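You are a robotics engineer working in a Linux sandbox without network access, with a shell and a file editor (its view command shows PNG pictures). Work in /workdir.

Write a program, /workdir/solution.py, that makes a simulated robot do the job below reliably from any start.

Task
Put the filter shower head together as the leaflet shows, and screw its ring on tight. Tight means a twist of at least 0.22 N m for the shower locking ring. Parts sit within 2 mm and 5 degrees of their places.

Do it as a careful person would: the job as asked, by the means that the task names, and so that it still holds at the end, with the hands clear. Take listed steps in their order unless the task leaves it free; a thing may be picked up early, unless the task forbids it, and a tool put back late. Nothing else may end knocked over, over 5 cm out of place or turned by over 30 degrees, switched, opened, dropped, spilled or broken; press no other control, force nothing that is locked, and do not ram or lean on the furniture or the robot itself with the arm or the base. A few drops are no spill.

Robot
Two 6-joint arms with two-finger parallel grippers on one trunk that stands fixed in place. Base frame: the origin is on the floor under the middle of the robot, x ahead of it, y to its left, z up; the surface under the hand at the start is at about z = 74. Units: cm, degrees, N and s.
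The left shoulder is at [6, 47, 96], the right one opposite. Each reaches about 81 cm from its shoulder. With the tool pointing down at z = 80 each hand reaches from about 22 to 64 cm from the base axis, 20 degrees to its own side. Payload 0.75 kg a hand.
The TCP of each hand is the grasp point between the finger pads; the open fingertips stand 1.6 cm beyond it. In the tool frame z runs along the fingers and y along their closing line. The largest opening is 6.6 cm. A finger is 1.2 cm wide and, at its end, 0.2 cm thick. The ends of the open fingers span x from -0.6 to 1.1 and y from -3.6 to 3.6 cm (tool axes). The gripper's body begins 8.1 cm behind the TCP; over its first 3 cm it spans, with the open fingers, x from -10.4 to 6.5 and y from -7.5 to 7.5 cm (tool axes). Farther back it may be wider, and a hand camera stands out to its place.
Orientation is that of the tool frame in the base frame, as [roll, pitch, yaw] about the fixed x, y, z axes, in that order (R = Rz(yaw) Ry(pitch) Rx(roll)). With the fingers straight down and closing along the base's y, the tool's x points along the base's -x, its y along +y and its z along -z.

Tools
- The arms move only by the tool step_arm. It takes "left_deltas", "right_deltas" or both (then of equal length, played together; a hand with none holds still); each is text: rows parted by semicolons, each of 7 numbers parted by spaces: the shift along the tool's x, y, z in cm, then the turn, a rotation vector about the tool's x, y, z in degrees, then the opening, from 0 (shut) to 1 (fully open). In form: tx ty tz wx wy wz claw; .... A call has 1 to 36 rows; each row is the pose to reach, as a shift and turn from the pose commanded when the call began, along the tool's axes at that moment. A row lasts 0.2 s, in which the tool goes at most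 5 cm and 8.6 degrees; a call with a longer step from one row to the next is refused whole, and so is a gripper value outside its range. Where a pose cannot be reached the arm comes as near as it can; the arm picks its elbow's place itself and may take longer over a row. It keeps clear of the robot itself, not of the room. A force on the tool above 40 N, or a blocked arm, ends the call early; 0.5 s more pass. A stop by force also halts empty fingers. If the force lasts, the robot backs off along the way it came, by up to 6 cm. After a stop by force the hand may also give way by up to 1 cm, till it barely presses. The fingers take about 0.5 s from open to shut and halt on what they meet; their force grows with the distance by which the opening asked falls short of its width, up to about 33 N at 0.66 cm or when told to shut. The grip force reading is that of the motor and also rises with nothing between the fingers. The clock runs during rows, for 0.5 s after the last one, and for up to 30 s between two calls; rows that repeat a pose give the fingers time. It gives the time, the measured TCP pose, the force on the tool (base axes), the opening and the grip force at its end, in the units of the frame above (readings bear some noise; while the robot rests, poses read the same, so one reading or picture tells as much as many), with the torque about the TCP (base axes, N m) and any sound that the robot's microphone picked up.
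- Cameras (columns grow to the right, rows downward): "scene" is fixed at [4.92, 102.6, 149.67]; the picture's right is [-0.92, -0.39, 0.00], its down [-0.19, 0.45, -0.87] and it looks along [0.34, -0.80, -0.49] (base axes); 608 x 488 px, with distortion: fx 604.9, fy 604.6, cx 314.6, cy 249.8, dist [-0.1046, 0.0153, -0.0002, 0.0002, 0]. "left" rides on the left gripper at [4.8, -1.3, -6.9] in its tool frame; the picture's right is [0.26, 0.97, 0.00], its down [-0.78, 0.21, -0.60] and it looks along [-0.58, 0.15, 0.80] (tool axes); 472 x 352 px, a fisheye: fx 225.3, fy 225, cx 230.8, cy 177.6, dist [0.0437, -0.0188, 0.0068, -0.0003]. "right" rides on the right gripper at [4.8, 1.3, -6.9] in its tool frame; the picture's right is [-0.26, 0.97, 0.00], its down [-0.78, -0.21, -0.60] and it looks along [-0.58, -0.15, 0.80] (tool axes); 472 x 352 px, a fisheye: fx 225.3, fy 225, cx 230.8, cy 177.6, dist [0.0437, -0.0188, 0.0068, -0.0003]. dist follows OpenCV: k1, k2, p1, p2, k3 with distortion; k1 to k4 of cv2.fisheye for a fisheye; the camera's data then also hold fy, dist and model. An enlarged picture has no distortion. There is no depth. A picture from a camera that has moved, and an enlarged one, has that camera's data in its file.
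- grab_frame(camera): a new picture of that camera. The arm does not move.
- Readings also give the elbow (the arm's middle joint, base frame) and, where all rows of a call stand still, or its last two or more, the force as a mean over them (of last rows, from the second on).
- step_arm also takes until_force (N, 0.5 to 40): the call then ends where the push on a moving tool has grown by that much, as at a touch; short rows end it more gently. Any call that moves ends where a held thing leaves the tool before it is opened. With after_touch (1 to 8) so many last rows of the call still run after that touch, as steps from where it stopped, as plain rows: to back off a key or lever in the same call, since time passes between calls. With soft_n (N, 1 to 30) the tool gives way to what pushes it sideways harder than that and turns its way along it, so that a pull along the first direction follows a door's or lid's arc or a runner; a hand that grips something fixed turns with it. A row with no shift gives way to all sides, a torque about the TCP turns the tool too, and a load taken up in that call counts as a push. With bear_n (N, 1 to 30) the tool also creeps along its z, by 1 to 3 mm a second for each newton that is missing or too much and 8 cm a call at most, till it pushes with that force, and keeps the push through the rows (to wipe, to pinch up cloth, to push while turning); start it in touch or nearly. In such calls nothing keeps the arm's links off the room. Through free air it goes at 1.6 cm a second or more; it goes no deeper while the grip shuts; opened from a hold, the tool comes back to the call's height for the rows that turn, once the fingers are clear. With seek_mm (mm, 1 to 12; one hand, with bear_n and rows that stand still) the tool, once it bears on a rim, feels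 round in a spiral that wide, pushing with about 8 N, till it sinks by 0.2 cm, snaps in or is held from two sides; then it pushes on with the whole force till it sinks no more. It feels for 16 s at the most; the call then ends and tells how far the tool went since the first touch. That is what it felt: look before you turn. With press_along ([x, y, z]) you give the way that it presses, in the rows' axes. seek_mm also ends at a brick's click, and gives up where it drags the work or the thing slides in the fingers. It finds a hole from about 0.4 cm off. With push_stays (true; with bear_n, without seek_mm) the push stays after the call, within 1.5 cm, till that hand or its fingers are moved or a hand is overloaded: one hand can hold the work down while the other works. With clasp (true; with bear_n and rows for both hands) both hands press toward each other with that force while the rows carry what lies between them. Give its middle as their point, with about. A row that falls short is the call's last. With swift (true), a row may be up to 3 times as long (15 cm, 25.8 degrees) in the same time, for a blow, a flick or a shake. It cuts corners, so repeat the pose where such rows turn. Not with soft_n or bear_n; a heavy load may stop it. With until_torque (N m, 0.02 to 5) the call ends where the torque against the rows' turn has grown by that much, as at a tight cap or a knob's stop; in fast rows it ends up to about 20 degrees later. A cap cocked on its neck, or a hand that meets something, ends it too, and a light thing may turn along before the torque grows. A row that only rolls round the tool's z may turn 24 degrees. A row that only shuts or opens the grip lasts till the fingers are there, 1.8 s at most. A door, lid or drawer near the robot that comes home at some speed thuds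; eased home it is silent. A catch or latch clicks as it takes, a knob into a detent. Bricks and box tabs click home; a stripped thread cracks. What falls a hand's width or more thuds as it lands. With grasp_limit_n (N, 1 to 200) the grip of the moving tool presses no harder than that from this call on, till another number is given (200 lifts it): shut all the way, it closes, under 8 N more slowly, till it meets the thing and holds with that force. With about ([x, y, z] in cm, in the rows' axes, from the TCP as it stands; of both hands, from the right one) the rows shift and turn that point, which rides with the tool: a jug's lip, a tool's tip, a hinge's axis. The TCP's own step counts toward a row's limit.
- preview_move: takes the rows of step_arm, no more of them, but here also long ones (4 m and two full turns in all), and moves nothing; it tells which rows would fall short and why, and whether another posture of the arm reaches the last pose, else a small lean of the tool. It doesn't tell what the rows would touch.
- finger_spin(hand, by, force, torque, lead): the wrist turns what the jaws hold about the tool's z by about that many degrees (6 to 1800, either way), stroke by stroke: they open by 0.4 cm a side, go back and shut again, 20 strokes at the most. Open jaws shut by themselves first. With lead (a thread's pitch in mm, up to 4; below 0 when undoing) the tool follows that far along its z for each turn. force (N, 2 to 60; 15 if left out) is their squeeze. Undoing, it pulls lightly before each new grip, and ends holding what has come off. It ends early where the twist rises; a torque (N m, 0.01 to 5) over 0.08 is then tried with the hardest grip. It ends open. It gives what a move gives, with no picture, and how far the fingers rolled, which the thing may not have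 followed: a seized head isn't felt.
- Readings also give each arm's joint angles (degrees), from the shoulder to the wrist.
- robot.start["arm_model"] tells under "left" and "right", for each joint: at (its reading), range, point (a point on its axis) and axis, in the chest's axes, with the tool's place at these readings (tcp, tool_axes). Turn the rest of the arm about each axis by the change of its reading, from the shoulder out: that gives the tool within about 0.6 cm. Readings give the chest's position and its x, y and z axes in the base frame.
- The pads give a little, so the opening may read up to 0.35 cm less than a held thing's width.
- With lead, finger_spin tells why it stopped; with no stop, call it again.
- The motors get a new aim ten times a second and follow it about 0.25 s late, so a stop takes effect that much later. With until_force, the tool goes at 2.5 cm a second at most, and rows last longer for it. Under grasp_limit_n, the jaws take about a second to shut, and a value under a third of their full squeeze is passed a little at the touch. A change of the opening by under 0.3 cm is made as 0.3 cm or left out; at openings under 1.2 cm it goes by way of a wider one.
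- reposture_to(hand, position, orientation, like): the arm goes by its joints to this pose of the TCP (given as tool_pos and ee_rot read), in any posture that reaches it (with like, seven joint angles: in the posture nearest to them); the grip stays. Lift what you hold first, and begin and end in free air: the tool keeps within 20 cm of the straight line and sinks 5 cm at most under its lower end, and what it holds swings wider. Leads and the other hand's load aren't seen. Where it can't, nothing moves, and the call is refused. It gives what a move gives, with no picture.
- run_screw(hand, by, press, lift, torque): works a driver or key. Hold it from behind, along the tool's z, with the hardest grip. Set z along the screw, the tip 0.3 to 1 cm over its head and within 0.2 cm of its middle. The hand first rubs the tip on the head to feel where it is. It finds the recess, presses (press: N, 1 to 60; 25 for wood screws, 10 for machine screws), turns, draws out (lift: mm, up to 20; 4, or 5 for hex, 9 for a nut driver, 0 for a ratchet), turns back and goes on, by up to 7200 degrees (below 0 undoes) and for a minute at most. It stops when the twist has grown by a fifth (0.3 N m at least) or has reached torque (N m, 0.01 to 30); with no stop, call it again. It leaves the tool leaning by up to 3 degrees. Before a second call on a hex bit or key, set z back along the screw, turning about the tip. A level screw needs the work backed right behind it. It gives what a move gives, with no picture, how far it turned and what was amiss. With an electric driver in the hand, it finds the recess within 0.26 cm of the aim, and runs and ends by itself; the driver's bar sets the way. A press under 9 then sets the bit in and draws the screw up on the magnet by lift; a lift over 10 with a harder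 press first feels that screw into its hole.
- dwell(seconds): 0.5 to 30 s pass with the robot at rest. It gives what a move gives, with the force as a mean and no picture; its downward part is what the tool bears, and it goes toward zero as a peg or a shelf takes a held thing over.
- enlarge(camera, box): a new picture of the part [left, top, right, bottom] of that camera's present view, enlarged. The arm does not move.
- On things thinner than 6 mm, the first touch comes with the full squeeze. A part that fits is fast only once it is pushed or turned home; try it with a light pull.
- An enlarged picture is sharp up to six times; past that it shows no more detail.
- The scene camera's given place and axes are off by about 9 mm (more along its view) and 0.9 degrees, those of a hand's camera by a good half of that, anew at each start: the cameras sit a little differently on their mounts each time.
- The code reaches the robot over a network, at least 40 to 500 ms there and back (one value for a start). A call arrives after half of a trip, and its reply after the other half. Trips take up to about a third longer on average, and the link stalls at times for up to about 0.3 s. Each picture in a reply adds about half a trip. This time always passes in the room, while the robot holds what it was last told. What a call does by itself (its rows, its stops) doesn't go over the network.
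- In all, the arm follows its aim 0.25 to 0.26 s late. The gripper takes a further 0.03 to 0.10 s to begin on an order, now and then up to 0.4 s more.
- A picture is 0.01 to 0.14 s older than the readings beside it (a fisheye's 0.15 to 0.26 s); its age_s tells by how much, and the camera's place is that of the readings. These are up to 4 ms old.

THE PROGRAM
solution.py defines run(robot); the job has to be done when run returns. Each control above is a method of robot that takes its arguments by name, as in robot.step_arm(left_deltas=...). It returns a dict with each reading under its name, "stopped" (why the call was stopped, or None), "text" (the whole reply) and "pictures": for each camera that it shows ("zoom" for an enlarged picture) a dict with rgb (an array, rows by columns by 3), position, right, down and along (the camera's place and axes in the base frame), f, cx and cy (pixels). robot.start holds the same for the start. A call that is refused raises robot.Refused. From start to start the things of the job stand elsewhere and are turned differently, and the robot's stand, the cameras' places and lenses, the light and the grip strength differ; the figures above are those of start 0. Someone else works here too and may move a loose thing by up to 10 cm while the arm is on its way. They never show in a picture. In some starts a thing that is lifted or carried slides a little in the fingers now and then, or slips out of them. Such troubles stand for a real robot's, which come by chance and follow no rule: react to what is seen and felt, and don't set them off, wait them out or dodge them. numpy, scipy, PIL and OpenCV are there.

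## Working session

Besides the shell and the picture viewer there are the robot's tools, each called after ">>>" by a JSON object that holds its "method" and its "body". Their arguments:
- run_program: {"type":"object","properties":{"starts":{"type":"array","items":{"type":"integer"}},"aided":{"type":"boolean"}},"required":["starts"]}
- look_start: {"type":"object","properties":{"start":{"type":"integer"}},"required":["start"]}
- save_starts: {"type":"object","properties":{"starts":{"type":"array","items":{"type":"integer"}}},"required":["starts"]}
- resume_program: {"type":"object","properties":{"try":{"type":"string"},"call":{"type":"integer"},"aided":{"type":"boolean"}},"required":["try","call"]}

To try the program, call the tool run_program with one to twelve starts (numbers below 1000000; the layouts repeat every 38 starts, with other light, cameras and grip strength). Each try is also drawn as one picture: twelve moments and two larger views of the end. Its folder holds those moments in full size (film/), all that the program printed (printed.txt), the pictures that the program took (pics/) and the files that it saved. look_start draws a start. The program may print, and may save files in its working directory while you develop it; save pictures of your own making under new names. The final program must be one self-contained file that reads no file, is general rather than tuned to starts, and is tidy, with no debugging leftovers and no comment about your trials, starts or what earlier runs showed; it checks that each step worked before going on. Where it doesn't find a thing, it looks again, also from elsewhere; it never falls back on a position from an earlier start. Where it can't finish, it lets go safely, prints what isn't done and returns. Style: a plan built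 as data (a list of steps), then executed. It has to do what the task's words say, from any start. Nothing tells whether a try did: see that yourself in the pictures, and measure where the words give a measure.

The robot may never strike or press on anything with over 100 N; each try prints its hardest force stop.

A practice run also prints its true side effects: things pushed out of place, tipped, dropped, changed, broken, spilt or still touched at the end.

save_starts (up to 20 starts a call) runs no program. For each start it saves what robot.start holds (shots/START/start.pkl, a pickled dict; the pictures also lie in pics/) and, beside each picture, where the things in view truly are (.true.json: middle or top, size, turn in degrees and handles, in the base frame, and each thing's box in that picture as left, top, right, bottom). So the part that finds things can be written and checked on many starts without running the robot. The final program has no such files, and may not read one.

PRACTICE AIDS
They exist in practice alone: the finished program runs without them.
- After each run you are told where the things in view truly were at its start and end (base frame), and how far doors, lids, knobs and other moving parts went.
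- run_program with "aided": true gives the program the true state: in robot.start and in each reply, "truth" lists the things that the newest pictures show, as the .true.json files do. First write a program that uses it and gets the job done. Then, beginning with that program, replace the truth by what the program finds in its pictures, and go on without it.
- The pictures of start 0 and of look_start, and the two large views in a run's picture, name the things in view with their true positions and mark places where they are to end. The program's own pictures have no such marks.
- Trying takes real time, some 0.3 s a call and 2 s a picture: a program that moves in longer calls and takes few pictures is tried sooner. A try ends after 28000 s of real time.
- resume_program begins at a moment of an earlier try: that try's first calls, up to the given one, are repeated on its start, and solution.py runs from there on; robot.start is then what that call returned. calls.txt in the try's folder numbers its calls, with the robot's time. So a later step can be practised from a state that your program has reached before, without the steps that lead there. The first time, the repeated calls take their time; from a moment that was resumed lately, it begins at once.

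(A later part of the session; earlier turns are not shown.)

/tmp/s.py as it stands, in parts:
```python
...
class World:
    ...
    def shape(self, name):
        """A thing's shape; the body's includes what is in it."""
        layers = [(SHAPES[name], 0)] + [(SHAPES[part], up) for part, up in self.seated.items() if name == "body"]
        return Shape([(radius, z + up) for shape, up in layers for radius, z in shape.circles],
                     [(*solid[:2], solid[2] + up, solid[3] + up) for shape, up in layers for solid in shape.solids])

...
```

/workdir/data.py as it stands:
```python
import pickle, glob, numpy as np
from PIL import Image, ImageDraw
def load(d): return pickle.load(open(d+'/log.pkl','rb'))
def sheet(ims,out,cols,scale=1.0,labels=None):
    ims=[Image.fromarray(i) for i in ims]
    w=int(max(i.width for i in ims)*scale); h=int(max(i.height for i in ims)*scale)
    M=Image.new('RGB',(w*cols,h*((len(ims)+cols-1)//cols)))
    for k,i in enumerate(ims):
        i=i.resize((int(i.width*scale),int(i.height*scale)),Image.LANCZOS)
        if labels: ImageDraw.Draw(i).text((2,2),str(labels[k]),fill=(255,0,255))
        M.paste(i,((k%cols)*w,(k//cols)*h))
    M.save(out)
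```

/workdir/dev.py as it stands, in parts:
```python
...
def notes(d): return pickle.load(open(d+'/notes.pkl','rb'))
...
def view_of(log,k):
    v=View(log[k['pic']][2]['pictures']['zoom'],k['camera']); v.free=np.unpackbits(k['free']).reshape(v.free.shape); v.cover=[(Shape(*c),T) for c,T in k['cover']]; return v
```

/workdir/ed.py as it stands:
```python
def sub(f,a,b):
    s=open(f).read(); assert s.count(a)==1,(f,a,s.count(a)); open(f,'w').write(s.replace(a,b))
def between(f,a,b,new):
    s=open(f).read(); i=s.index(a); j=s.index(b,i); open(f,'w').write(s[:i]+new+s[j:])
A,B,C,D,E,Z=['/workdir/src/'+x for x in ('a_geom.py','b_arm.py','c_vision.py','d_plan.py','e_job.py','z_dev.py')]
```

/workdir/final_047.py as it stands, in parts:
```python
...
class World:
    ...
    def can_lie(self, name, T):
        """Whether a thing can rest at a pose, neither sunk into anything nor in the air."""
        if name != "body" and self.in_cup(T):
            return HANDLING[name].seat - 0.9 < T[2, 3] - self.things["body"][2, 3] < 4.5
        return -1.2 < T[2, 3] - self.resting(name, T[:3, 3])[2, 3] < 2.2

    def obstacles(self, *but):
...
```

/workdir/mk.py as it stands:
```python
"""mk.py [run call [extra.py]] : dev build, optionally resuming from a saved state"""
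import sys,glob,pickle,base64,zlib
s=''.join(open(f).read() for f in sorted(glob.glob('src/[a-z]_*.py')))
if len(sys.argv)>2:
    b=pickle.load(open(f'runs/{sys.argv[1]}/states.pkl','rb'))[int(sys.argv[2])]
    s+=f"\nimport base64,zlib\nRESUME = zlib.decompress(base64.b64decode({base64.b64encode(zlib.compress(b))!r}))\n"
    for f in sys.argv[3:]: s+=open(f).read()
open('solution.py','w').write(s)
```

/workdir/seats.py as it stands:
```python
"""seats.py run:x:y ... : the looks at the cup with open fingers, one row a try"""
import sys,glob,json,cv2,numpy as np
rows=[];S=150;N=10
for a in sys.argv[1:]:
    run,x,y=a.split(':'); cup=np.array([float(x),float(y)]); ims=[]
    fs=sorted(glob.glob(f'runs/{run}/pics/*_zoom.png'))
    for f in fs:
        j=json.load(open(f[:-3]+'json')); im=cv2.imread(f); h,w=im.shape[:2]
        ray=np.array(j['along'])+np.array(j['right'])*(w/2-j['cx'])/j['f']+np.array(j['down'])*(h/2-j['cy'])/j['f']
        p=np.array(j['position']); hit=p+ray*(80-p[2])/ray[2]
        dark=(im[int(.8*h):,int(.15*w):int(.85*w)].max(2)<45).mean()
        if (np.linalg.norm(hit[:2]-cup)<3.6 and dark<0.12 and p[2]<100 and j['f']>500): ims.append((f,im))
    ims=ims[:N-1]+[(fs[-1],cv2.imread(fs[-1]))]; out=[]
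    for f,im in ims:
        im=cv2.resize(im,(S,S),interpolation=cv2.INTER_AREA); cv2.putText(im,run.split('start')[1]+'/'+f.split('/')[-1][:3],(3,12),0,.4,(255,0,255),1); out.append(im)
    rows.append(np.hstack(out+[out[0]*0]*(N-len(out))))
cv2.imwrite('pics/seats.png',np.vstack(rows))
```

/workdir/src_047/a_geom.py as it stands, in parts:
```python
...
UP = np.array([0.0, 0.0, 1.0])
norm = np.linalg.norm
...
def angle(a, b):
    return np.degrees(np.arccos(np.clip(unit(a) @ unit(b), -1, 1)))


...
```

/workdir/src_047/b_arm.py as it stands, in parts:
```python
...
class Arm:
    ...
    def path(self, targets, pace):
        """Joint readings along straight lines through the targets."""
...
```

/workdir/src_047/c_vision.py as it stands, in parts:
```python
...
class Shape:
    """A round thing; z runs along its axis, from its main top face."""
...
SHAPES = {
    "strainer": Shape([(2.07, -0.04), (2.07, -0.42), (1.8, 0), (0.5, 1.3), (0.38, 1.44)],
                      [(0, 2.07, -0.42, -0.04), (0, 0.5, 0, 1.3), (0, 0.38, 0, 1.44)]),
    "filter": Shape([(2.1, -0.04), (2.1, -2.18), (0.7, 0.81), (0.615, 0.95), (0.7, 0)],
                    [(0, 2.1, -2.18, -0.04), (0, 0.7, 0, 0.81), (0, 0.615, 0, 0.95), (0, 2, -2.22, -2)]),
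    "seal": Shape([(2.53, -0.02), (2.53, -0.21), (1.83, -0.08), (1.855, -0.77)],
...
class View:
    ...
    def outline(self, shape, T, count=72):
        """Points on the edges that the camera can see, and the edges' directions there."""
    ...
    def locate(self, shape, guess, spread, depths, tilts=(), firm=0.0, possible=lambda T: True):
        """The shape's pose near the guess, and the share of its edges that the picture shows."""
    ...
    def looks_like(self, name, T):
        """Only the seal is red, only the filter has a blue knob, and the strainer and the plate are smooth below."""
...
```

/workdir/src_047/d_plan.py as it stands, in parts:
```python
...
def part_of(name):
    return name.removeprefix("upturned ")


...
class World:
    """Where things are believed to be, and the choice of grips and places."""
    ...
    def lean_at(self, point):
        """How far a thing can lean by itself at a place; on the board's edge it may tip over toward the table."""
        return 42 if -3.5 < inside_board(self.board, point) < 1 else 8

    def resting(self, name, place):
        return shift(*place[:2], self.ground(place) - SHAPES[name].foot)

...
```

```bash
cd /workdir && cat > t60.py <<'E'
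from dev import *
import os
from multiprocessing import Pool
def job(d):
    st,log=load(d); N=notes(d); out=[]
    b=[k['board'] for j,kind,k in N if kind=='spots']
    if not b: return []
    w=World(None,None); w.board=b[0]; th={}
    for j,kind,k in N:
        if kind!='fit' or 'shape' not in k or k['pic'] is None: continue
        name=k['name'] if k['name']!='stack' else 'body'
        if name not in SHAPES: continue
        g=k['guess']; sh=Shape(*k['shape'])
        if abs(g[2,3]-w.resting(name,g[:3,3])[2,3])>2.3 or angle(g[:3,2],UP)>0.01: continue
        v=view_of(log,k); res=[]
        for low in (-1.2,-2.4):
            def possible(T):
                edge_on=angle(T[:3,2],v.eye-T[:3,3])>68
                return low<T[2,3]-w.resting(name,T[:3,3])[2,3]<2.2 and not (edge_on and angle(T[:3,2],UP)>w.lean_at(T[:3,3]))
            if name=='body': T,s=v.locate(sh,g,2.5,range(-2,3),(),30,possible)
            else:
                T,s=v.locate(sh,g,2.5,range(-2,3),(15,30),0,possible); s*=min(len(v.outline(sh,T)[0])/90,1)*v.looks_like(name,T)
            res.append((T,s))
        t=[x for x in log[k['pic']][2].get('truth',[]) if x['name'].split()[-1]==part_of(name)]
        c=None
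        if t:
            c=np.array(t[0]['centre'][:2],float)
            if name=='body': c+=7.6*np.array([np.cos(np.radians(t[0]['yaw'])),np.sin(np.radians(t[0]['yaw']))])
        out.append((d,k['pic'],name,norm(g[:3,3]-v.eye),[(s,T[2,3]-w.resting(name,T[:3,3])[2,3],99 if c is None else norm(T[:2,3]-c),angle(T[:3,2],UP)) for T,s in res]))
    return out
ds=[os.path.dirname(f) for f in sorted(glob.glob('runs/0[2-4]*/log.pkl'))]
with Pool(2) as p: R=sum(p.map(job,ds,1),[])
print(len(ds),len(R))
for i in (0,1):
    print('true',sum(r[4][i][0]>0.4 and r[4][i][2]<3 for r in R),'false',sum(r[4][i][0]>0.4 and r[4][i][2]>=3 for r in R))
for d,pic,name,dist,(a,b) in R:
    if abs(a[0]-b[0])>0.03 and max(a[0],b[0])>0.35: print(d[5:],pic,name,'%.0f'%dist,np.array(a),'->',np.array(b))
E
time timeout 570 python3 t60.py
```

```text
13 765
true 230 false 10
true 243 false 11
020_start5 12 ring 39 [ 0.51 -0.09 22.89 22.07] -> [ 0.57 -2.04 23.09 18.98]
024_start2 11 plate 44 [ 0.34  0.27 29.73  2.98] -> [ 0.43 -1.47 30.81  2.35]
024_start2 12 ring 40 [ 0.34 -1.2  16.21 10.91] -> [ 0.39 -1.4  16.24 15.85]
040_start108 67 body 13 [ 0.65 -0.14  0.36  0.1 ] -> [ 0.54 -0.38  0.34  0.13]
040_start33 13 ring 42 [ 0.31 -0.75 13.31  5.21] -> [ 0.35 -2.09 12.83  2.36]
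040_start97 40 ring 45 [0.41 0.14 0.41 1.23] -> [ 0.38 -1.2   0.58  2.4 ]
040_start97 43 ring 15 [ 0.4  -1.13  0.69 31.05] -> [ 0.56 -1.68  0.36  7.23]
040_start97 72 ring 39 [ 0.35 -0.07  1.91 16.72] -> [ 0.41 -2.31  1.26  0.61]
040_start97 92 ring 46 [0.35 0.14 0.9  0.16] -> [ 0.32 -2.08  1.16  0.97]
040_start97 101 ring 41 [ 0.33 -0.23  1.47  0.59] -> [ 0.39 -1.42  0.72  0.87]
040_start97 168 ring 45 [0.42 0.07 0.46 1.25] -> [ 0.36 -1.25  0.58  0.53]
040_start97 171 ring 15 [ 0.42 -1.18  0.78 20.58] -> [ 0.54 -1.67  0.39  6.96]
040_start97 173 ring 12 [ 0.32 -1.15  0.42 13.49] -> [ 0.51 -1.31  0.44  1.82]
040_start97 189 ring 40 [ 0.32 -0.67  1.93  2.53] -> [ 0.43 -2.13  1.27  1.11]
040_start97 219 ring 41 [ 0.34 -0.2   1.57  0.75] -> [ 0.4  -1.7   0.63  0.32]
040_start97 232 ring 45 [ 0.31 -0.1   1.25  1.17] -> [ 0.38 -1.22  0.63  2.12]
040_start97 282 ring 41 [ 0.35 -0.18  1.58  1.16] -> [ 0.4  -1.35  0.89  2.  ]
040_start97 305 ring 39 [ 0.34 -1.19  1.82  1.97] -> [ 0.41 -1.91  1.49  1.56]
040_start97 329 ring 15 [ 0.34 -0.46  1.11 34.29] -> [ 0.51 -1.56  0.42  6.  ]
040_start97 348 ring 15 [ 0.46 -1.15  0.69 19.82] -> [ 0.56 -1.6   0.34  7.  ]
040_start97 350 ring 12 [ 0.41 -1.18  0.34 16.3 ] -> [ 0.5  -1.31  0.38  1.38]
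040_start97 356 ring 16 [ 0.35 -0.87  0.77 20.48] -> [ 0.4  -1.71  0.67  0.66]
040_start97 378 ring 41 [ 0.32 -0.03  1.72  1.71] -> [ 0.39 -1.71  0.7   0.57]
040_start97 388 ring 16 [ 0.47 -1.07  0.77 33.19] -> [ 0.55 -1.65  0.38  7.22]
041_start97 28 ring 16 [ 0.39 -1.14  0.71 32.57] -> [ 0.49 -1.81  0.3   6.81]
041_start97 30 ring 12 [ 0.32 -1.03  0.81 12.79] -> [ 0.38 -1.33  0.47  1.71]
043_start33 47 upturned ring 52 [ 0.3   0.03  8.11 30.11] -> [ 0.39 -0.91  8.41 28.02]
048_start402 130 plate 14 [ 0.24 -0.48  0.55  7.57] -> [ 0.6  -1.16  0.31  1.02]
048_start402 137 plate 17 [0.18 0.08 0.6  0.9 ] -> [ 0.62 -1.21  0.28  0.79]
048_start402 144 plate 17 [ 0.24 -0.25  0.39  2.95] -> [ 0.63 -1.21  0.3   0.86]
048_start402 153 plate 14 [ 0.24 -0.35  0.41 11.28] -> [ 0.59 -1.17  0.31  0.99]
048_start402 162 plate 14 [ 0.26 -0.46  0.38 11.42] -> [ 0.6  -1.17  0.3   0.85]
048_start402 171 plate 14 [ 0.23 -0.26  0.65  9.  ] -> [ 0.6  -1.2   0.34  0.91]
048_start402 180 plate 14 [ 0.25 -0.54  0.38 10.83] -> [ 0.6  -1.18  0.3   0.98]
048_start402 189 plate 14 [ 0.27 -0.54  0.39 11.  ] -> [ 0.62 -1.18  0.31  1.05]
real	3m39.813s
user	6m20.229s
sys	0m1.959s
```

```bash
cd /workdir && diff -r src src_047 && python3 - <<'E'
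from ed import *
sub(D,'''        """Whether a thing can rest at a pose, neither sunk into anything nor in the air."""
''','''        """Whether a thing can rest at a pose, within the arms' errors; strictly so if its side up is in doubt."""
''')
sub(D,'''        return -1.2 < T[2, 3] - self.resting(name, T[:3, 3])[2, 3] < 2.2
''','''        lowest = -1.2 if part_of(name) in self.fallen else -2.2
        return lowest < T[2, 3] - self.resting(name, T[:3, 3])[2, 3] < 2.2
''')
E
cat src/[a-y]_*.py > final_049.py; awk 'length>120' final_049.py; diff final_047.py final_049.py; python3 mk.py && python3 -c "import solution"
```

```text
809c809
<         """Whether a thing can rest at a pose, neither sunk into anything nor in the air."""
---
>         """Whether a thing can rest at a pose, within the arms' errors; strictly so if its side up is in doubt."""
812c812,813
<         return -1.2 < T[2, 3] - self.resting(name, T[:3, 3])[2, 3] < 2.2
---
>         lowest = -1.2 if part_of(name) in self.fallen else -2.2
>         return lowest < T[2, 3] - self.resting(name, T[:3, 3])[2, 3] < 2.2
```

>>> {"method": "run_program", "body": {"starts": [402], "aided": true}}

```text
start 402: the program ran to its end; ended at 394 s after 235 calls; force stops 0; side effects: none; picture: runs/049_start402/film.png
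truly, at the start (base frame, cm): hand shower body middle [35.5, 8.2, 77.5], turned -93.0 degrees; mesh strainer middle [51.8, 0.6, 76.1], turned 48.0 degrees; bead filter middle [52.9, 15.8, 76.8], turned 74.0 degrees; shower seal middle [27.6, -13.0, 75.6], turned -12.0 degrees; spray plate middle [53.2, -19.3, 76.1], turned -140.0 degrees; shower locking ring middle [34.8, -8.8, 76.2], turned -92.0 degrees; green work board middle [41.5, -1.5, 74.6], turned -92.0 degrees; shower head leaflet middle [70.6, -3.8, 87.3], turned -93.0 degrees
truly, at the end (base frame, cm): hand shower body middle [35.9, 8.2, 77.5], turned -95.0 degrees; mesh strainer middle [35.3, 0.7, 76.7], turned 31.0 degrees; bead filter middle [35.3, 0.7, 77.9], turned 37.0 degrees; shower seal middle [35.3, 0.7, 79.7], turned -4.0 degrees; spray plate middle [35.2, 0.7, 80.6], turned -123.0 degrees; shower locking ring middle [35.3, 0.6, 79.7], turned -99.0 degrees; boat funnel middle [39.5, 58.5, 76.2], turned -90.0 degrees; boat funnel middle [39.5, 64.0, 76.2], turned -90.0 degrees; funnel crown middle [31.5, 66.1, 74.6], turned -90.0 degrees; upper deck middle [48.5, 65.0, 75.0], turned -90.0 degrees; funnel crown middle [31.5, 72.3, 74.6], turned -90.0 degrees; wheelhouse middle [39.5, 71.5, 75.2], turned -80.0 degrees; green work board middle [41.5, -1.5, 74.6], turned -92.0 degrees
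Could not put the strainer in: the strainer is not where it was
```

```bash
cd /workdir && cp final_049.py solution.py; d=$(ls -d runs/*_start402 | tail -1); echo $d; grep -A16 "choose plate" $d/trace.txt | grep "fit \|calib\|grip" | head -8 | cut -c1-170; grep "TROUBLE\|ROLL\| RING " $d/trace.txt | cut -c1-170
```

```text
runs/049_start402
112  158.8    fit plate 0.64 [ 53.28 -19.62  74.68] [-0.9 -0.2] moved [-0.71 -0.91 -0.98]
114  161.4    fit plate 0.6 [ 53.17 -19.6   74.73] [-0.9 -0.4] moved [-0.11  0.01  0.04]
114  161.4    calib right [ 0.28  0.94 -0.46 -2.19  1.19  0.18] [ 53.04 -19.64  75.27] [-0.9 -0.4]
117  167.4    grip right 0.0 -> 1.25 17.7
120  172.8    fit plate 0.6 [35.11  0.1  83.63] [-1.2  0.4] moved [ 0.02 -0.09  0.01]
120  172.8    fit stack 0.67 [35.01  0.48 79.32] [-0.   0.2] moved [-0.09 -0.11  0.53]
122  174.9    fit plate 0.63 [35.05  0.6  83.31] [-0.4  0.2] moved [-0. -0. -0.]
122  174.9    fit stack 0.69 [35.02  0.48 79.23] [-0.   0.3] moved [ 0.01 -0.   -0.09]
 26   32.7 TROUBLE the strainer is not where it was
178  267.0 RING [35.05  0.53 81.13] 0.88 in hand [-0.61 -0.24  4.09] bo[35.8, 8.3]/0/79.8/-95 ri[35.1, 0.7]/0/81.3/-91
184  282.8 ROLL 285.0 None 142.5 [ 0.25 -0.17  0.05] 5.7 [-4.2, -8.5, 3.6]
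190  297.2 RING [35.12  0.48 80.95] 0.88 in hand [0.16 0.15 4.81] bo[35.8, 8.2]/0/79.8/-95 ri[35.2, 0.6]/0/81.2/-18
195  311.7 ROLL 285.0 None 142.1 [-0.22  0.05  0.12] 5.68 [-1.3, -3.8, 7.2]
201  325.7 RING [35.17  0.47 80.8 ] 0.6 in hand [0.14 0.3  4.83] bo[35.9, 8.2]/0/79.8/-95 ri[35.2, 0.6]/0/81.0/61
207  341.7 ROLL 285.0 None 142.1 [-0.39  0.27  0.13] 5.78 [5.8, 9.3, 6.7]
213  355.7 RING [35.28  0.45 80.74] 0.48 in hand [ 0.36 -0.1   4.31] bo[35.9, 8.2]/0/79.8/-94 ri[35.3, 0.6]/0/80.8/136
219  370.4 ROLL 285.0 stopped in row 31 (right hand): the torque grew by the amount asked; the commanded pose is now the measured one 97.2 [-0.25  0.07 -0.58] 5.64 [-1.4,
220  370.4 RING [35.14  0.44 80.48] 0.4 in hand [ 0.34 -0.02  0.26] bo[35.9, 8.2]/0/79.8/-94 ri[35.4, 0.6]/0/80.7/-98
222  373.3 ROLL 1 None 96.2 [ 0.13 -0.02 -0.21] 5.59 [-2.5, -5.1, -1.4]
223  374.6 ROLL 1 None 96.2 [-0.19  0.22  0.03] 5.59 [7.2, 8.3, 1.6]
224  375.9 ROLL 1 None 96.4 [-0.06  0.21  0.29] 5.59 [7.9, 8.7, 2.3]
225  377.2 ROLL 1 None 96.8 [ 0.38 -0.48  0.45] 5.59 [-6.0, -11.6, 0.0]
226  378.4 ROLL 1 None 97.2 [ 0.47 -0.37  0.57] 5.59 [-6.2, -10.8, -0.3]
```

```bash
cd /workdir && cmp solution.py final_049.py && python3 -c "import solution" && grep -c -i "truth\|development\|pickle" solution.py; rm -rf src_049; cp -r src src_049; rm -rf runs/04[56]_*/pics runs/04[56]_*/film; du -sh runs
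```

```text
0
2.4G	runs
```

>>> {"method": "run_program", "body": {"starts": [414,416,417,440,443,448,600,611,622,633,644,655]}}

```text
start 414: the program ran to its end; ended at 443 s after 230 calls; force stops 0; side effects: none; picture: runs/050_start414/film.png
truly, at the start (base frame, cm): hand shower body middle [46.6, 10.4, 77.5], turned -92.0 degrees; mesh strainer middle [31.1, -20.4, 76.1], turned -26.0 degrees; bead filter middle [34.4, -6.4, 76.8], turned 34.0 degrees; shower seal middle [54.4, -15.5, 75.6], turned 152.0 degrees; spray plate middle [39.9, -24.4, 74.9], turned -27.0 degrees; shower locking ring middle [44.0, -5.3, 76.2], turned -170.0 degrees; green work board middle [45.2, 0.0, 74.6], turned -94.0 degrees
truly, at the end (base frame, cm): hand shower body middle [36.6, 7.9, 77.5], turned -92.0 degrees; mesh strainer middle [36.4, 0.4, 76.7], turned -12.0 degrees; bead filter middle [36.3, 0.4, 77.9], turned 31.0 degrees; spray plate middle [36.3, 0.3, 80.6], turned 2.0 degrees; shower locking ring middle [36.3, 0.3, 79.7], turned -176.0 degrees; boat funnel middle [44.5, 63.5, 76.2], turned -90.0 degrees; boat funnel middle [44.5, 69.0, 76.2], turned -90.0 degrees; funnel crown middle [36.5, 71.1, 74.6], turned -90.0 degrees

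start 416: the program ran to its end; ended at 419 s after 241 calls; force stops 0; side effects: none; picture: runs/050_start416/film.png
truly, at the start (base frame, cm): hand shower body middle [51.2, -3.9, 77.5], turned -109.0 degrees; mesh strainer middle [54.7, -16.0, 76.1], turned -66.0 degrees; bead filter middle [32.9, -3.8, 76.3], turned 93.0 degrees; shower seal middle [38.1, -24.9, 75.6], turned -131.0 degrees; spray plate middle [31.2, -14.3, 76.1], turned 58.0 degrees; shower locking ring middle [42.2, -17.2, 76.2], turned 141.0 degrees; green work board middle [48.0, -10.4, 74.6], turned -134.0 degrees; shower head leaflet middle [73.9, -26.2, 87.3], turned -143.0 degrees
truly, at the end (base frame, cm): hand shower body middle [44.0, 1.7, 77.5], turned -120.0 degrees; bead filter middle [40.2, -5.0, 77.9], turned 66.0 degrees; shower seal middle [40.2, -5.0, 79.7], turned -121.0 degrees; spray plate middle [40.2, -4.9, 80.6], turned 49.0 degrees; shower locking ring middle [40.2, -5.0, 79.7], turned 162.0 degrees; green work board middle [48.0, -10.4, 74.6], turned -134.0 degrees

start 417: the program ran to its end; ended at 427 s after 233 calls; force stops 0; side effects: none; picture: runs/050_start417/film.png
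truly, at the start (base frame, cm): hand shower body middle [43.3, 18.9, 77.5], turned -65.0 degrees; mesh strainer middle [54.7, 12.2, 76.1], turned -165.0 degrees; bead filter middle [59.3, -6.7, 76.8], turned 153.0 degrees; shower seal middle [31.2, 10.9, 75.5], turned -50.0 degrees; spray plate middle [46.8, -12.1, 75.2], turned 13.0 degrees; shower locking ring middle [39.0, 4.5, 76.2], turned -90.0 degrees; green work board middle [45.5, 12.0, 74.6], turned -90.0 degrees; shower head leaflet middle [75.4, 7.4, 87.3], turned -92.0 degrees
truly, at the end (base frame, cm): hand shower body middle [39.0, 4.7, 77.5], turned -99.0 degrees; mesh strainer middle [37.8, -2.8, 76.7], turned -173.0 degrees; shower seal middle [37.8, -2.8, 79.7], turned 26.0 degrees; spray plate middle [37.8, -2.8, 80.6], turned 39.0 degrees; shower locking ring middle [37.8, -2.8, 79.7], turned -100.0 degrees; green work board middle [45.5, 12.0, 74.6], turned -90.0 degrees

start 440: the program ran to its end; ended at 390 s after 242 calls; force stops 0; side effects: none; picture: runs/050_start440/film.png
truly, at the start (base frame, cm): hand shower body middle [35.5, 8.2, 77.5], turned -93.0 degrees; mesh strainer middle [51.8, 0.6, 76.1], turned 48.0 degrees; bead filter middle [52.9, 15.8, 76.8], turned 74.0 degrees; shower seal middle [27.6, -13.0, 75.6], turned -12.0 degrees; spray plate middle [53.2, -19.3, 76.1], turned -140.0 degrees; shower locking ring middle [34.8, -8.8, 76.2], turned -92.0 degrees; green work board middle [41.5, -1.5, 74.6], turned -92.0 degrees; shower head leaflet middle [70.6, -3.8, 87.3], turned -93.0 degrees
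truly, at the end (base frame, cm): hand shower body middle [35.5, 8.0, 77.5], turned -93.0 degrees; bead filter middle [35.0, 0.4, 77.9], turned 42.0 degrees; shower seal middle [35.0, 0.4, 79.7], turned -31.0 degrees; spray plate middle [35.0, 0.5, 80.6], turned -125.0 degrees; shower locking ring middle [35.0, 0.4, 79.7], turned -78.0 degrees; boat funnel middle [39.5, 58.5, 76.2], turned -90.0 degrees; boat funnel middle [39.5, 64.0, 76.2], turned -90.0 degrees; funnel crown middle [31.5, 66.1, 74.6], turned -90.0 degrees; upper deck middle [48.5, 65.0, 75.0], turned -90.0 degrees; funnel crown middle [31.5, 72.3, 74.6], turned -90.0 degrees; green work board middle [41.5, -1.5, 74.6], turned -92.0 degrees; wheelhouse middle [39.5, 71.5, 75.2], turned -80.0 degrees
Could not put the locking ring on: the ring is not where it was

start 443: the program ran to its end; ended at 405 s after 230 calls; force stops 0; side effects: none; picture: runs/050_start443/film.png
truly, at the start (base frame, cm): hand shower body middle [38.9, 7.9, 77.5], turned -67.0 degrees; mesh strainer middle [28.3, -20.2, 76.1], turned -60.0 degrees; bead filter middle [52.6, 11.4, 76.8], turned -119.0 degrees; shower seal middle [52.8, -4.4, 75.6], turned 121.0 degrees; spray plate middle [53.1, -17.5, 76.1], turned 28.0 degrees; shower locking ring middle [34.2, -6.3, 76.2], turned -92.0 degrees; green work board middle [40.9, 1.0, 74.6], turned -92.0 degrees; shower head leaflet middle [69.8, 3.1, 87.3], turned -89.0 degrees
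truly, at the end (base frame, cm): hand shower body middle [31.8, 8.5, 77.5], turned -90.0 degrees; mesh strainer middle [31.8, 0.9, 76.7], turned -41.0 degrees; bead filter middle [31.8, 0.9, 77.9], turned -151.0 degrees; spray plate middle [31.8, 0.9, 80.6], turned 43.0 degrees; shower locking ring middle [31.8, 0.9, 79.7], turned -113.0 degrees; boat funnel middle [39.5, 63.5, 76.2], turned -90.0 degrees; boat funnel middle [39.5, 69.0, 76.2], turned -90.0 degrees; funnel crown middle [31.5, 71.1, 74.6], turned -90.0 degrees; green work board middle [40.9, 1.0, 74.6], turned -92.0 degrees

start 448: the program ran to its end; ended at 444 s after 279 calls; force stops 0; side effects: none; picture: runs/050_start448/film.png
truly, at the start (base frame, cm): hand shower body middle [43.6, 22.0, 77.5], turned -31.0 degrees; mesh strainer middle [33.6, -9.0, 76.1], turned -12.0 degrees; bead filter middle [60.1, -2.6, 76.4], turned -177.0 degrees; shower seal middle [43.6, -13.2, 74.4], turned 121.0 degrees; spray plate middle [48.6, -1.1, 76.1], turned -7.0 degrees; shower locking ring middle [38.7, 4.0, 76.2], turned -92.0 degrees; green work board middle [45.4, 11.3, 74.6], turned -92.0 degrees; shower head leaflet middle [73.4, 9.0, 87.3], turned -89.0 degrees
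truly, at the end (base frame, cm): hand shower body middle [36.4, 5.7, 77.5], turned -90.0 degrees; mesh strainer middle [36.4, -1.9, 76.7], turned 1.0 degrees; bead filter middle [36.4, -1.9, 77.9], turned -73.0 degrees; shower seal middle [36.5, -1.9, 79.7], turned 106.0 degrees; spray plate middle [36.5, -1.9, 80.6], turned 8.0 degrees; shower locking ring middle [36.4, -1.9, 79.7], turned -125.0 degrees; green work board middle [45.4, 11.3, 74.6], turned -92.0 degrees

start 600: the program ran to its end; ended at 551 s after 317 calls; force stops 0; side effects: none; picture: runs/050_start600/film.png
truly, at the start (base frame, cm): hand shower body middle [43.6, 22.0, 77.5], turned -31.0 degrees; mesh strainer middle [33.6, -9.0, 76.1], turned -12.0 degrees; bead filter middle [60.1, -2.6, 76.4], turned -177.0 degrees; shower seal middle [43.6, -13.2, 74.4], turned 121.0 degrees; spray plate middle [48.6, -1.1, 76.1], turned -7.0 degrees; shower locking ring middle [38.7, 4.0, 76.2], turned -92.0 degrees; green work board middle [45.4, 11.3, 74.6], turned -92.0 degrees
truly, at the end (base frame, cm): hand shower body middle [36.4, 6.0, 77.5], turned -90.0 degrees; mesh strainer middle [36.4, -1.5, 76.7], turned 4.0 degrees; bead filter middle [36.4, -1.6, 77.9], turned -71.0 degrees; shower seal middle [36.3, -1.6, 79.7], turned 107.0 degrees; spray plate middle [36.3, -1.6, 80.6], turned -23.0 degrees; shower locking ring middle [36.4, -1.6, 79.7], turned -113.0 degrees; green work board middle [45.4, 11.3, 74.6], turned -92.0 degrees
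Could not put the filter in: no hand can get at the filter
Could not put the locking ring on: the ring has caught on the way down

start 611: the program ran to its end; ended at 537 s after 259 calls; force stops 0; side effects: none; picture: runs/050_start611/film.png
truly, at the start (base frame, cm): hand shower body middle [49.9, 7.2, 77.5], turned -66.0 degrees; mesh strainer middle [38.1, 2.2, 76.1], turned -134.0 degrees; bead filter middle [61.0, 4.9, 76.8], turned -172.0 degrees; shower seal middle [48.1, -14.0, 75.6], turned -4.0 degrees; spray plate middle [41.1, -17.7, 76.1], turned 176.0 degrees; shower locking ring middle [45.3, -7.1, 76.2], turned -91.0 degrees; green work board middle [51.9, 0.2, 74.6], turned -91.0 degrees
truly, at the end (base frame, cm): hand shower body middle [44.3, 0.6, 77.5], turned -99.0 degrees; mesh strainer middle [43.1, -6.8, 76.7], turned -146.0 degrees; shower seal middle [43.0, -6.9, 79.7], turned -17.0 degrees; spray plate middle [43.0, -6.9, 80.6], turned 180.0 degrees; shower locking ring middle [43.0, -6.9, 79.7], turned -91.0 degrees; boat funnel middle [49.5, 63.5, 76.2], turned -90.0 degrees; funnel crown middle [41.5, 71.1, 74.6], turned -90.0 degrees
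Could not put the strainer in: the strainer does not go in

start 622: the program ran to its end; ended at 450 s after 232 calls; force stops 0; side effects: none; picture: runs/050_start622/film.png
truly, at the start (base frame, cm): hand shower body middle [48.0, 10.4, 77.5], turned -64.0 degrees; mesh strainer middle [35.3, -5.4, 75.7], turned -71.0 degrees; bead filter middle [60.9, 21.4, 76.8], turned 118.0 degrees; shower seal middle [59.7, -7.8, 75.6], turned 159.0 degrees; spray plate middle [56.4, -18.1, 76.1], turned -152.0 degrees; shower locking ring middle [45.2, -5.9, 76.2], turned -51.0 degrees; green work board middle [50.4, 3.6, 74.6], turned -89.0 degrees
truly, at the end (base frame, cm): hand shower body middle [42.8, 1.2, 77.5], turned -80.0 degrees; mesh strainer middle [44.0, -6.3, 76.7], turned -104.0 degrees; bead filter middle [44.0, -6.3, 77.9], turned 93.0 degrees; spray plate middle [44.0, -6.4, 80.6], turned -137.0 degrees; shower locking ring middle [44.1, -6.3, 79.7], turned -51.0 degrees; boat funnel middle [49.5, 63.5, 76.2], turned -90.0 degrees; funnel crown middle [41.5, 71.1, 74.6], turned -90.0 degrees

start 633: the program ran to its end; ended at 433 s after 237 calls; force stops 0; side effects: none; picture: runs/050_start633/film.png
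truly, at the start (base frame, cm): hand shower body middle [38.9, 7.9, 77.5], turned -67.0 degrees; mesh strainer middle [28.3, -20.2, 76.1], turned -60.0 degrees; bead filter middle [52.6, 11.4, 76.8], turned -119.0 degrees; shower seal middle [52.8, -4.4, 75.6], turned 121.0 degrees; spray plate middle [53.1, -17.5, 76.1], turned 28.0 degrees; shower locking ring middle [34.2, -6.3, 76.2], turned -92.0 degrees; green work board middle [40.9, 1.0, 74.6], turned -92.0 degrees
truly, at the end (base frame, cm): hand shower body middle [31.7, 8.6, 77.5], turned -90.0 degrees; mesh strainer middle [31.8, 1.0, 76.7], turned -46.0 degrees; bead filter middle [31.8, 1.0, 77.9], turned -150.0 degrees; spray plate middle [31.8, 1.0, 80.6], turned 38.0 degrees; shower locking ring middle [31.8, 1.0, 79.7], turned -99.0 degrees; boat funnel middle [39.5, 63.5, 76.2], turned -90.0 degrees; boat funnel middle [39.5, 69.0, 76.2], turned -90.0 degrees; funnel crown middle [31.5, 71.1, 74.6], turned -90.0 degrees; green work board middle [40.9, 1.0, 74.6], turned -92.0 degrees

start 644: the program ran to its end; ended at 409 s after 244 calls; force stops 0; side effects: none; picture: runs/050_start644/film.png
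truly, at the start (base frame, cm): hand shower body middle [51.2, -3.9, 77.5], turned -109.0 degrees; mesh strainer middle [54.7, -16.0, 76.1], turned -66.0 degrees; bead filter middle [32.9, -3.8, 76.3], turned 93.0 degrees; shower seal middle [38.1, -24.9, 75.6], turned -131.0 degrees; spray plate middle [31.2, -14.3, 76.1], turned 58.0 degrees; shower locking ring middle [42.2, -17.2, 76.2], turned 141.0 degrees; green work board middle [48.0, -10.4, 74.6], turned -134.0 degrees; shower head leaflet middle [73.9, -26.2, 87.3], turned -143.0 degrees
truly, at the end (base frame, cm): hand shower body middle [44.5, 1.2, 77.5], turned -121.0 degrees; bead filter middle [40.6, -5.4, 77.9], turned 67.0 degrees; shower seal middle [40.6, -5.4, 79.7], turned -116.0 degrees; spray plate middle [40.6, -5.4, 80.6], turned 61.0 degrees; shower locking ring middle [40.6, -5.3, 79.7], turned 133.0 degrees; green work board middle [48.0, -10.4, 74.6], turned -134.0 degrees

start 655: the program ran to its end; ended at 536 s after 254 calls; force stops 0; side effects: none; picture: runs/050_start655/film.png
truly, at the start (base frame, cm): hand shower body middle [40.7, 14.0, 77.5], turned 5.0 degrees; mesh strainer middle [37.1, -10.3, 75.8], turned -33.0 degrees; bead filter middle [52.3, 28.2, 76.8], turned -174.0 degrees; shower seal middle [56.8, 14.8, 75.6], turned -12.0 degrees; spray plate middle [50.7, -7.6, 76.1], turned -92.0 degrees; shower locking ring middle [43.7, 3.4, 76.2], turned 2.0 degrees; green work board middle [43.8, 12.3, 74.6], turned -91.0 degrees; shower head leaflet middle [75.2, 18.7, 87.3], turned -84.0 degrees
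truly, at the end (base frame, cm): hand shower body middle [34.7, 5.1, 77.5], turned -74.0 degrees; mesh strainer middle [36.9, -2.3, 76.7], turned 49.0 degrees; bead filter middle [36.8, -2.3, 77.9], turned 151.0 degrees; shower seal middle [36.8, -2.3, 79.7], turned -97.0 degrees; spray plate middle [36.8, -2.3, 80.6], turned -96.0 degrees; shower locking ring middle [36.8, -2.2, 79.7], turned -51.0 degrees; green work board middle [43.8, 12.3, 74.6], turned -91.0 degrees
Could not put the filter in: the left arm was stopped: stopped in row 5 (left hand): the held thing left the tool; the commanded pose is now the measured one
Could not put the locking ring on: the ring has caught on the way down
```

```bash
cd /workdir && cmp solution.py final_049.py && echo same && python3 seats.py 050_start414:36.3:0.4 050_start416:40.2:-5 050_start417:37.8:-2.8 050_start440:35:0.4 050_start443:31.8:0.9 050_start611:43:-6.9 050_start622:44:-6.3 050_start633:31.8:1 050_start644:40.6:-5.4; ls -la pics/seats.png; wc solution.py
```

```text
same
-rw-r--r-- 1 agent agent 2192635 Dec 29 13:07 pics/seats.png
 1613  9241 76381 solution.py
```

View /workdir/pics/seats.png

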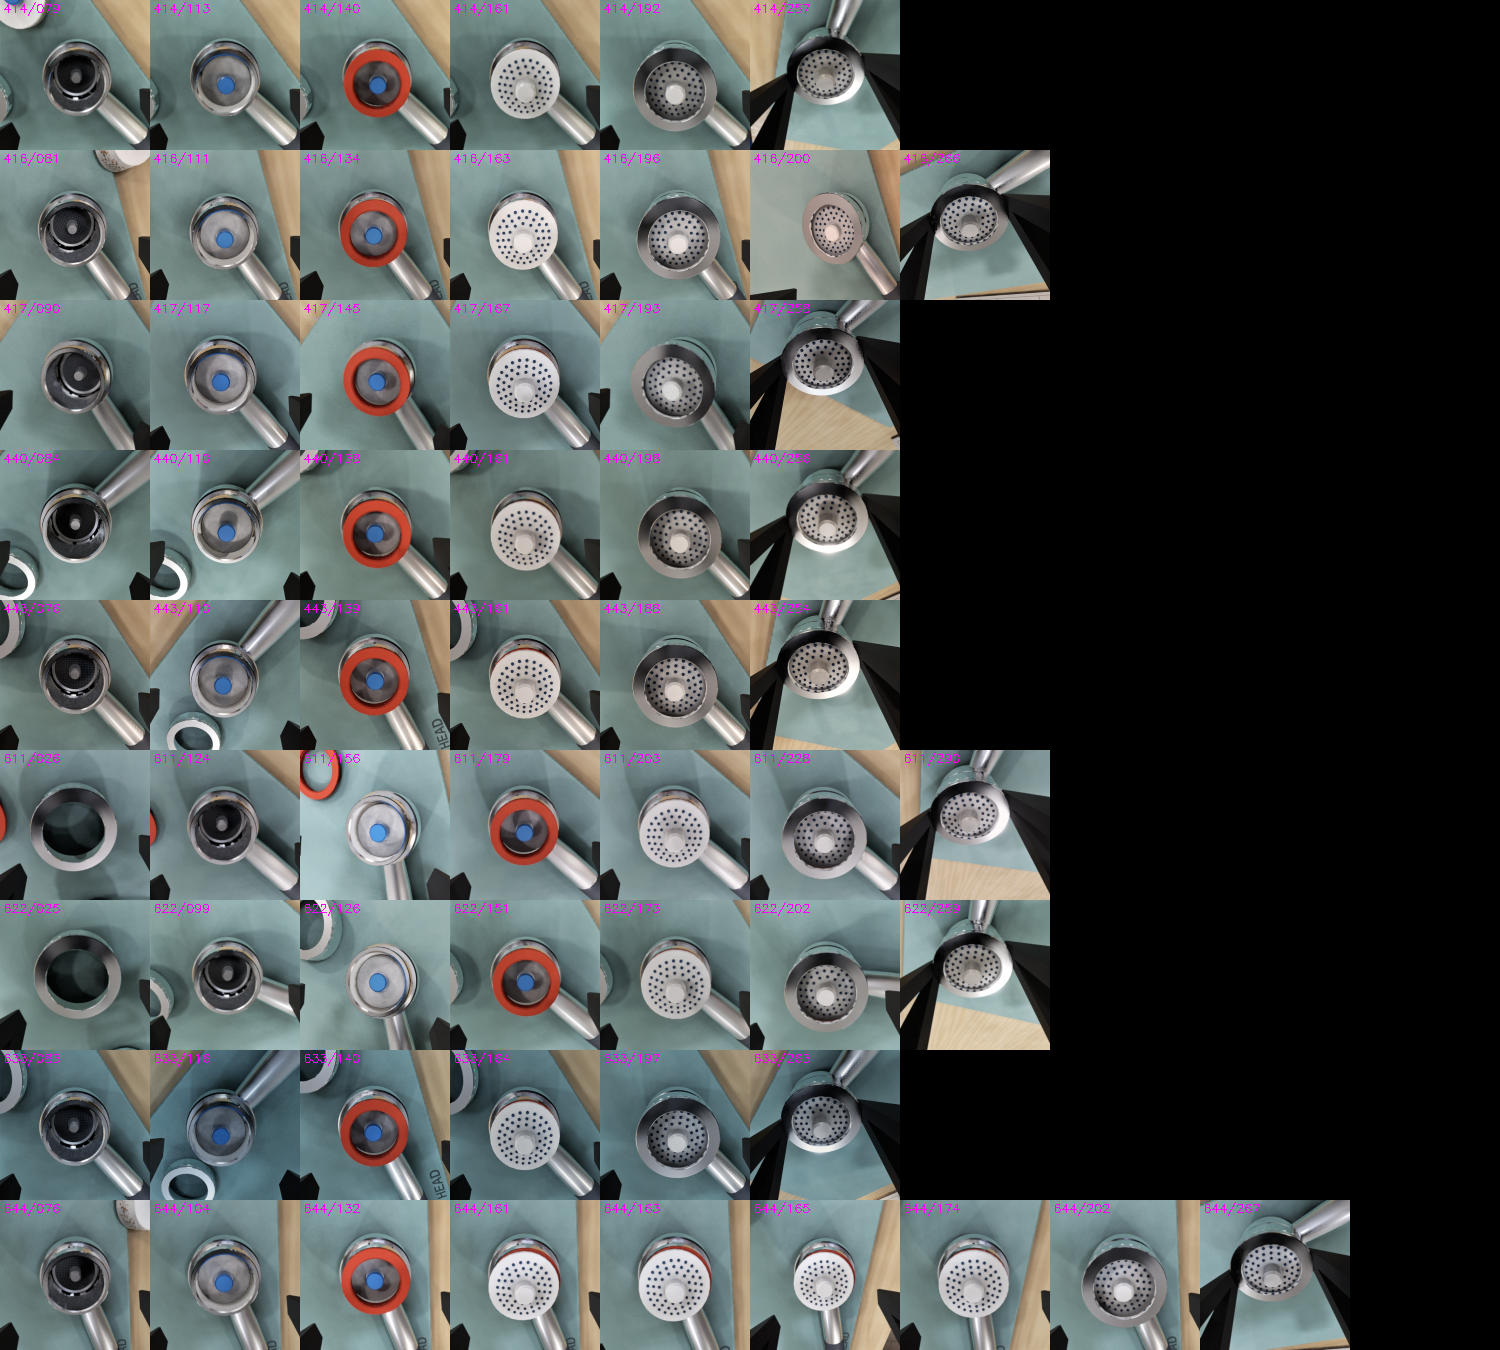

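```bash
cd /workdir && cat seats.py; ls -d */050_* 050_* 2>/dev/null | head -20
```

```text
"""seats.py run:x:y ... : the looks at the cup with open fingers, one row a try"""
import sys,glob,json,cv2,numpy as np
rows=[];S=150;N=10
for a in sys.argv[1:]:
    run,x,y=a.split(':'); cup=np.array([float(x),float(y)]); ims=[]
    fs=sorted(glob.glob(f'runs/{run}/pics/*_zoom.png'))
    for f in fs:
        j=json.load(open(f[:-3]+'json')); im=cv2.imread(f); h,w=im.shape[:2]
        ray=np.array(j['along'])+np.array(j['right'])*(w/2-j['cx'])/j['f']+np.array(j['down'])*(h/2-j['cy'])/j['f']
        p=np.array(j['position']); hit=p+ray*(80-p[2])/ray[2]
        dark=(im[int(.8*h):,int(.15*w):int(.85*w)].max(2)<45).mean()
        if (np.linalg.norm(hit[:2]-cup)<3.6 and dark<0.12 and p[2]<100 and j['f']>500): ims.append((f,im))
    ims=ims[:N-1]+[(fs[-1],cv2.imread(fs[-1]))]; out=[]
    for f,im in ims:
        im=cv2.resize(im,(S,S),interpolation=cv2.INTER_AREA); cv2.putText(im,run.split('start')[1]+'/'+f.split('/')[-1][:3],(3,12),0,.4,(255,0,255),1); out.append(im)
    rows.append(np.hstack(out+[out[0]*0]*(N-len(out))))
cv2.imwrite('pics/seats.png',np.vstack(rows))
runs/050_start414
runs/050_start416
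runs/050_start417
runs/050_start440
runs/050_start443
runs/050_start448
runs/050_start600
runs/050_start611
runs/050_start622
runs/050_start633
runs/050_start644
runs/050_start655
```

```bash
cd /workdir && for s in 448 600 655 644; do echo "== $s"; ls runs/050_start$s | head; tail -25 runs/050_start$s/printed.txt; done
```

```text
== 448
calls.txt
film
film.png
pics
printed.txt
solution.py
== 600
calls.txt
film
film.png
pics
printed.txt
solution.py
Could not put the filter in: no hand can get at the filter
Could not put the locking ring on: the ring has caught on the way down
== 655
calls.txt
film
film.png
pics
printed.txt
solution.py
Could not put the filter in: the left arm was stopped: stopped in row 5 (left hand): the held thing left the tool; the commanded pose is now the measured one
Could not put the locking ring on: the ring has caught on the way down
== 644
calls.txt
film
film.png
pics
printed.txt
solution.py
```

```bash
cd /workdir && cat > /tmp/cupof.py <<'E'
import sys,glob,json,cv2,numpy as np
out=[]
for run in sys.argv[1:]:
    f=sorted(glob.glob(f'runs/{run}/pics/*_zoom.png'))[-1]
    j=json.load(open(f[:-3]+'json')); im=cv2.imread(f); h,w=im.shape[:2]
    ray=np.array(j['along'])+np.array(j['right'])*(w/2-j['cx'])/j['f']+np.array(j['down'])*(h/2-j['cy'])/j['f']
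    p=np.array(j['position']); hit=p+ray*(80-p[2])/ray[2]
    out.append(f'{run}:{hit[0]:.1f}:{hit[1]:.1f}')
print(' '.join(out))
E
A=$(python3 /tmp/cupof.py 050_start448 050_start600 050_start655); echo $A; python3 seats.py $A; for s in 414 416 417 440 443 448 600 611 622 633 644 655; do cmp solution.py runs/050_start$s/solution.py; echo "$s: $(cat runs/050_start$s/printed.txt | tr '\n' '|')"; done
```

```text
050_start448:36.7:-2.5 050_start600:36.7:-3.8 050_start655:36.5:-3.4
414: 
416: 
417: 
440: Could not put the locking ring on: the ring is not where it was|
443: 
448: 
600: Could not put the filter in: no hand can get at the filter|Could not put the locking ring on: the ring has caught on the way down|
611: Could not put the strainer in: the strainer does not go in|
622: 
633: 
644: 
655: Could not put the filter in: the left arm was stopped: stopped in row 5 (left hand): the held thing left the tool; the commanded pose is now the measured one|Could not put the locking ring on: the ring has caught on the way down|
```

View /workdir/pics/seats.png

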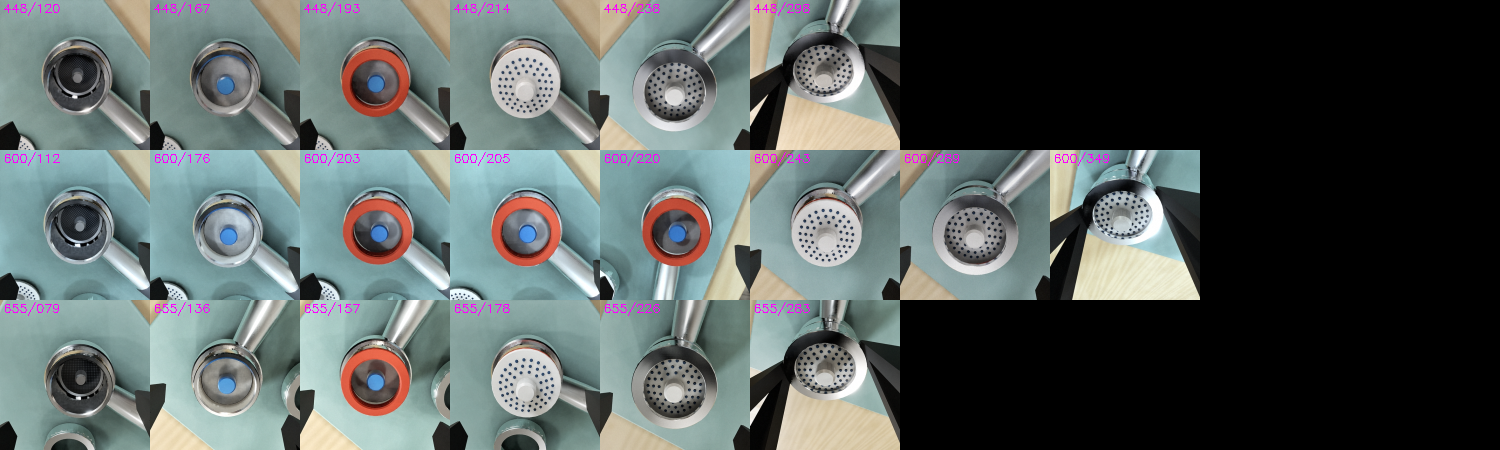

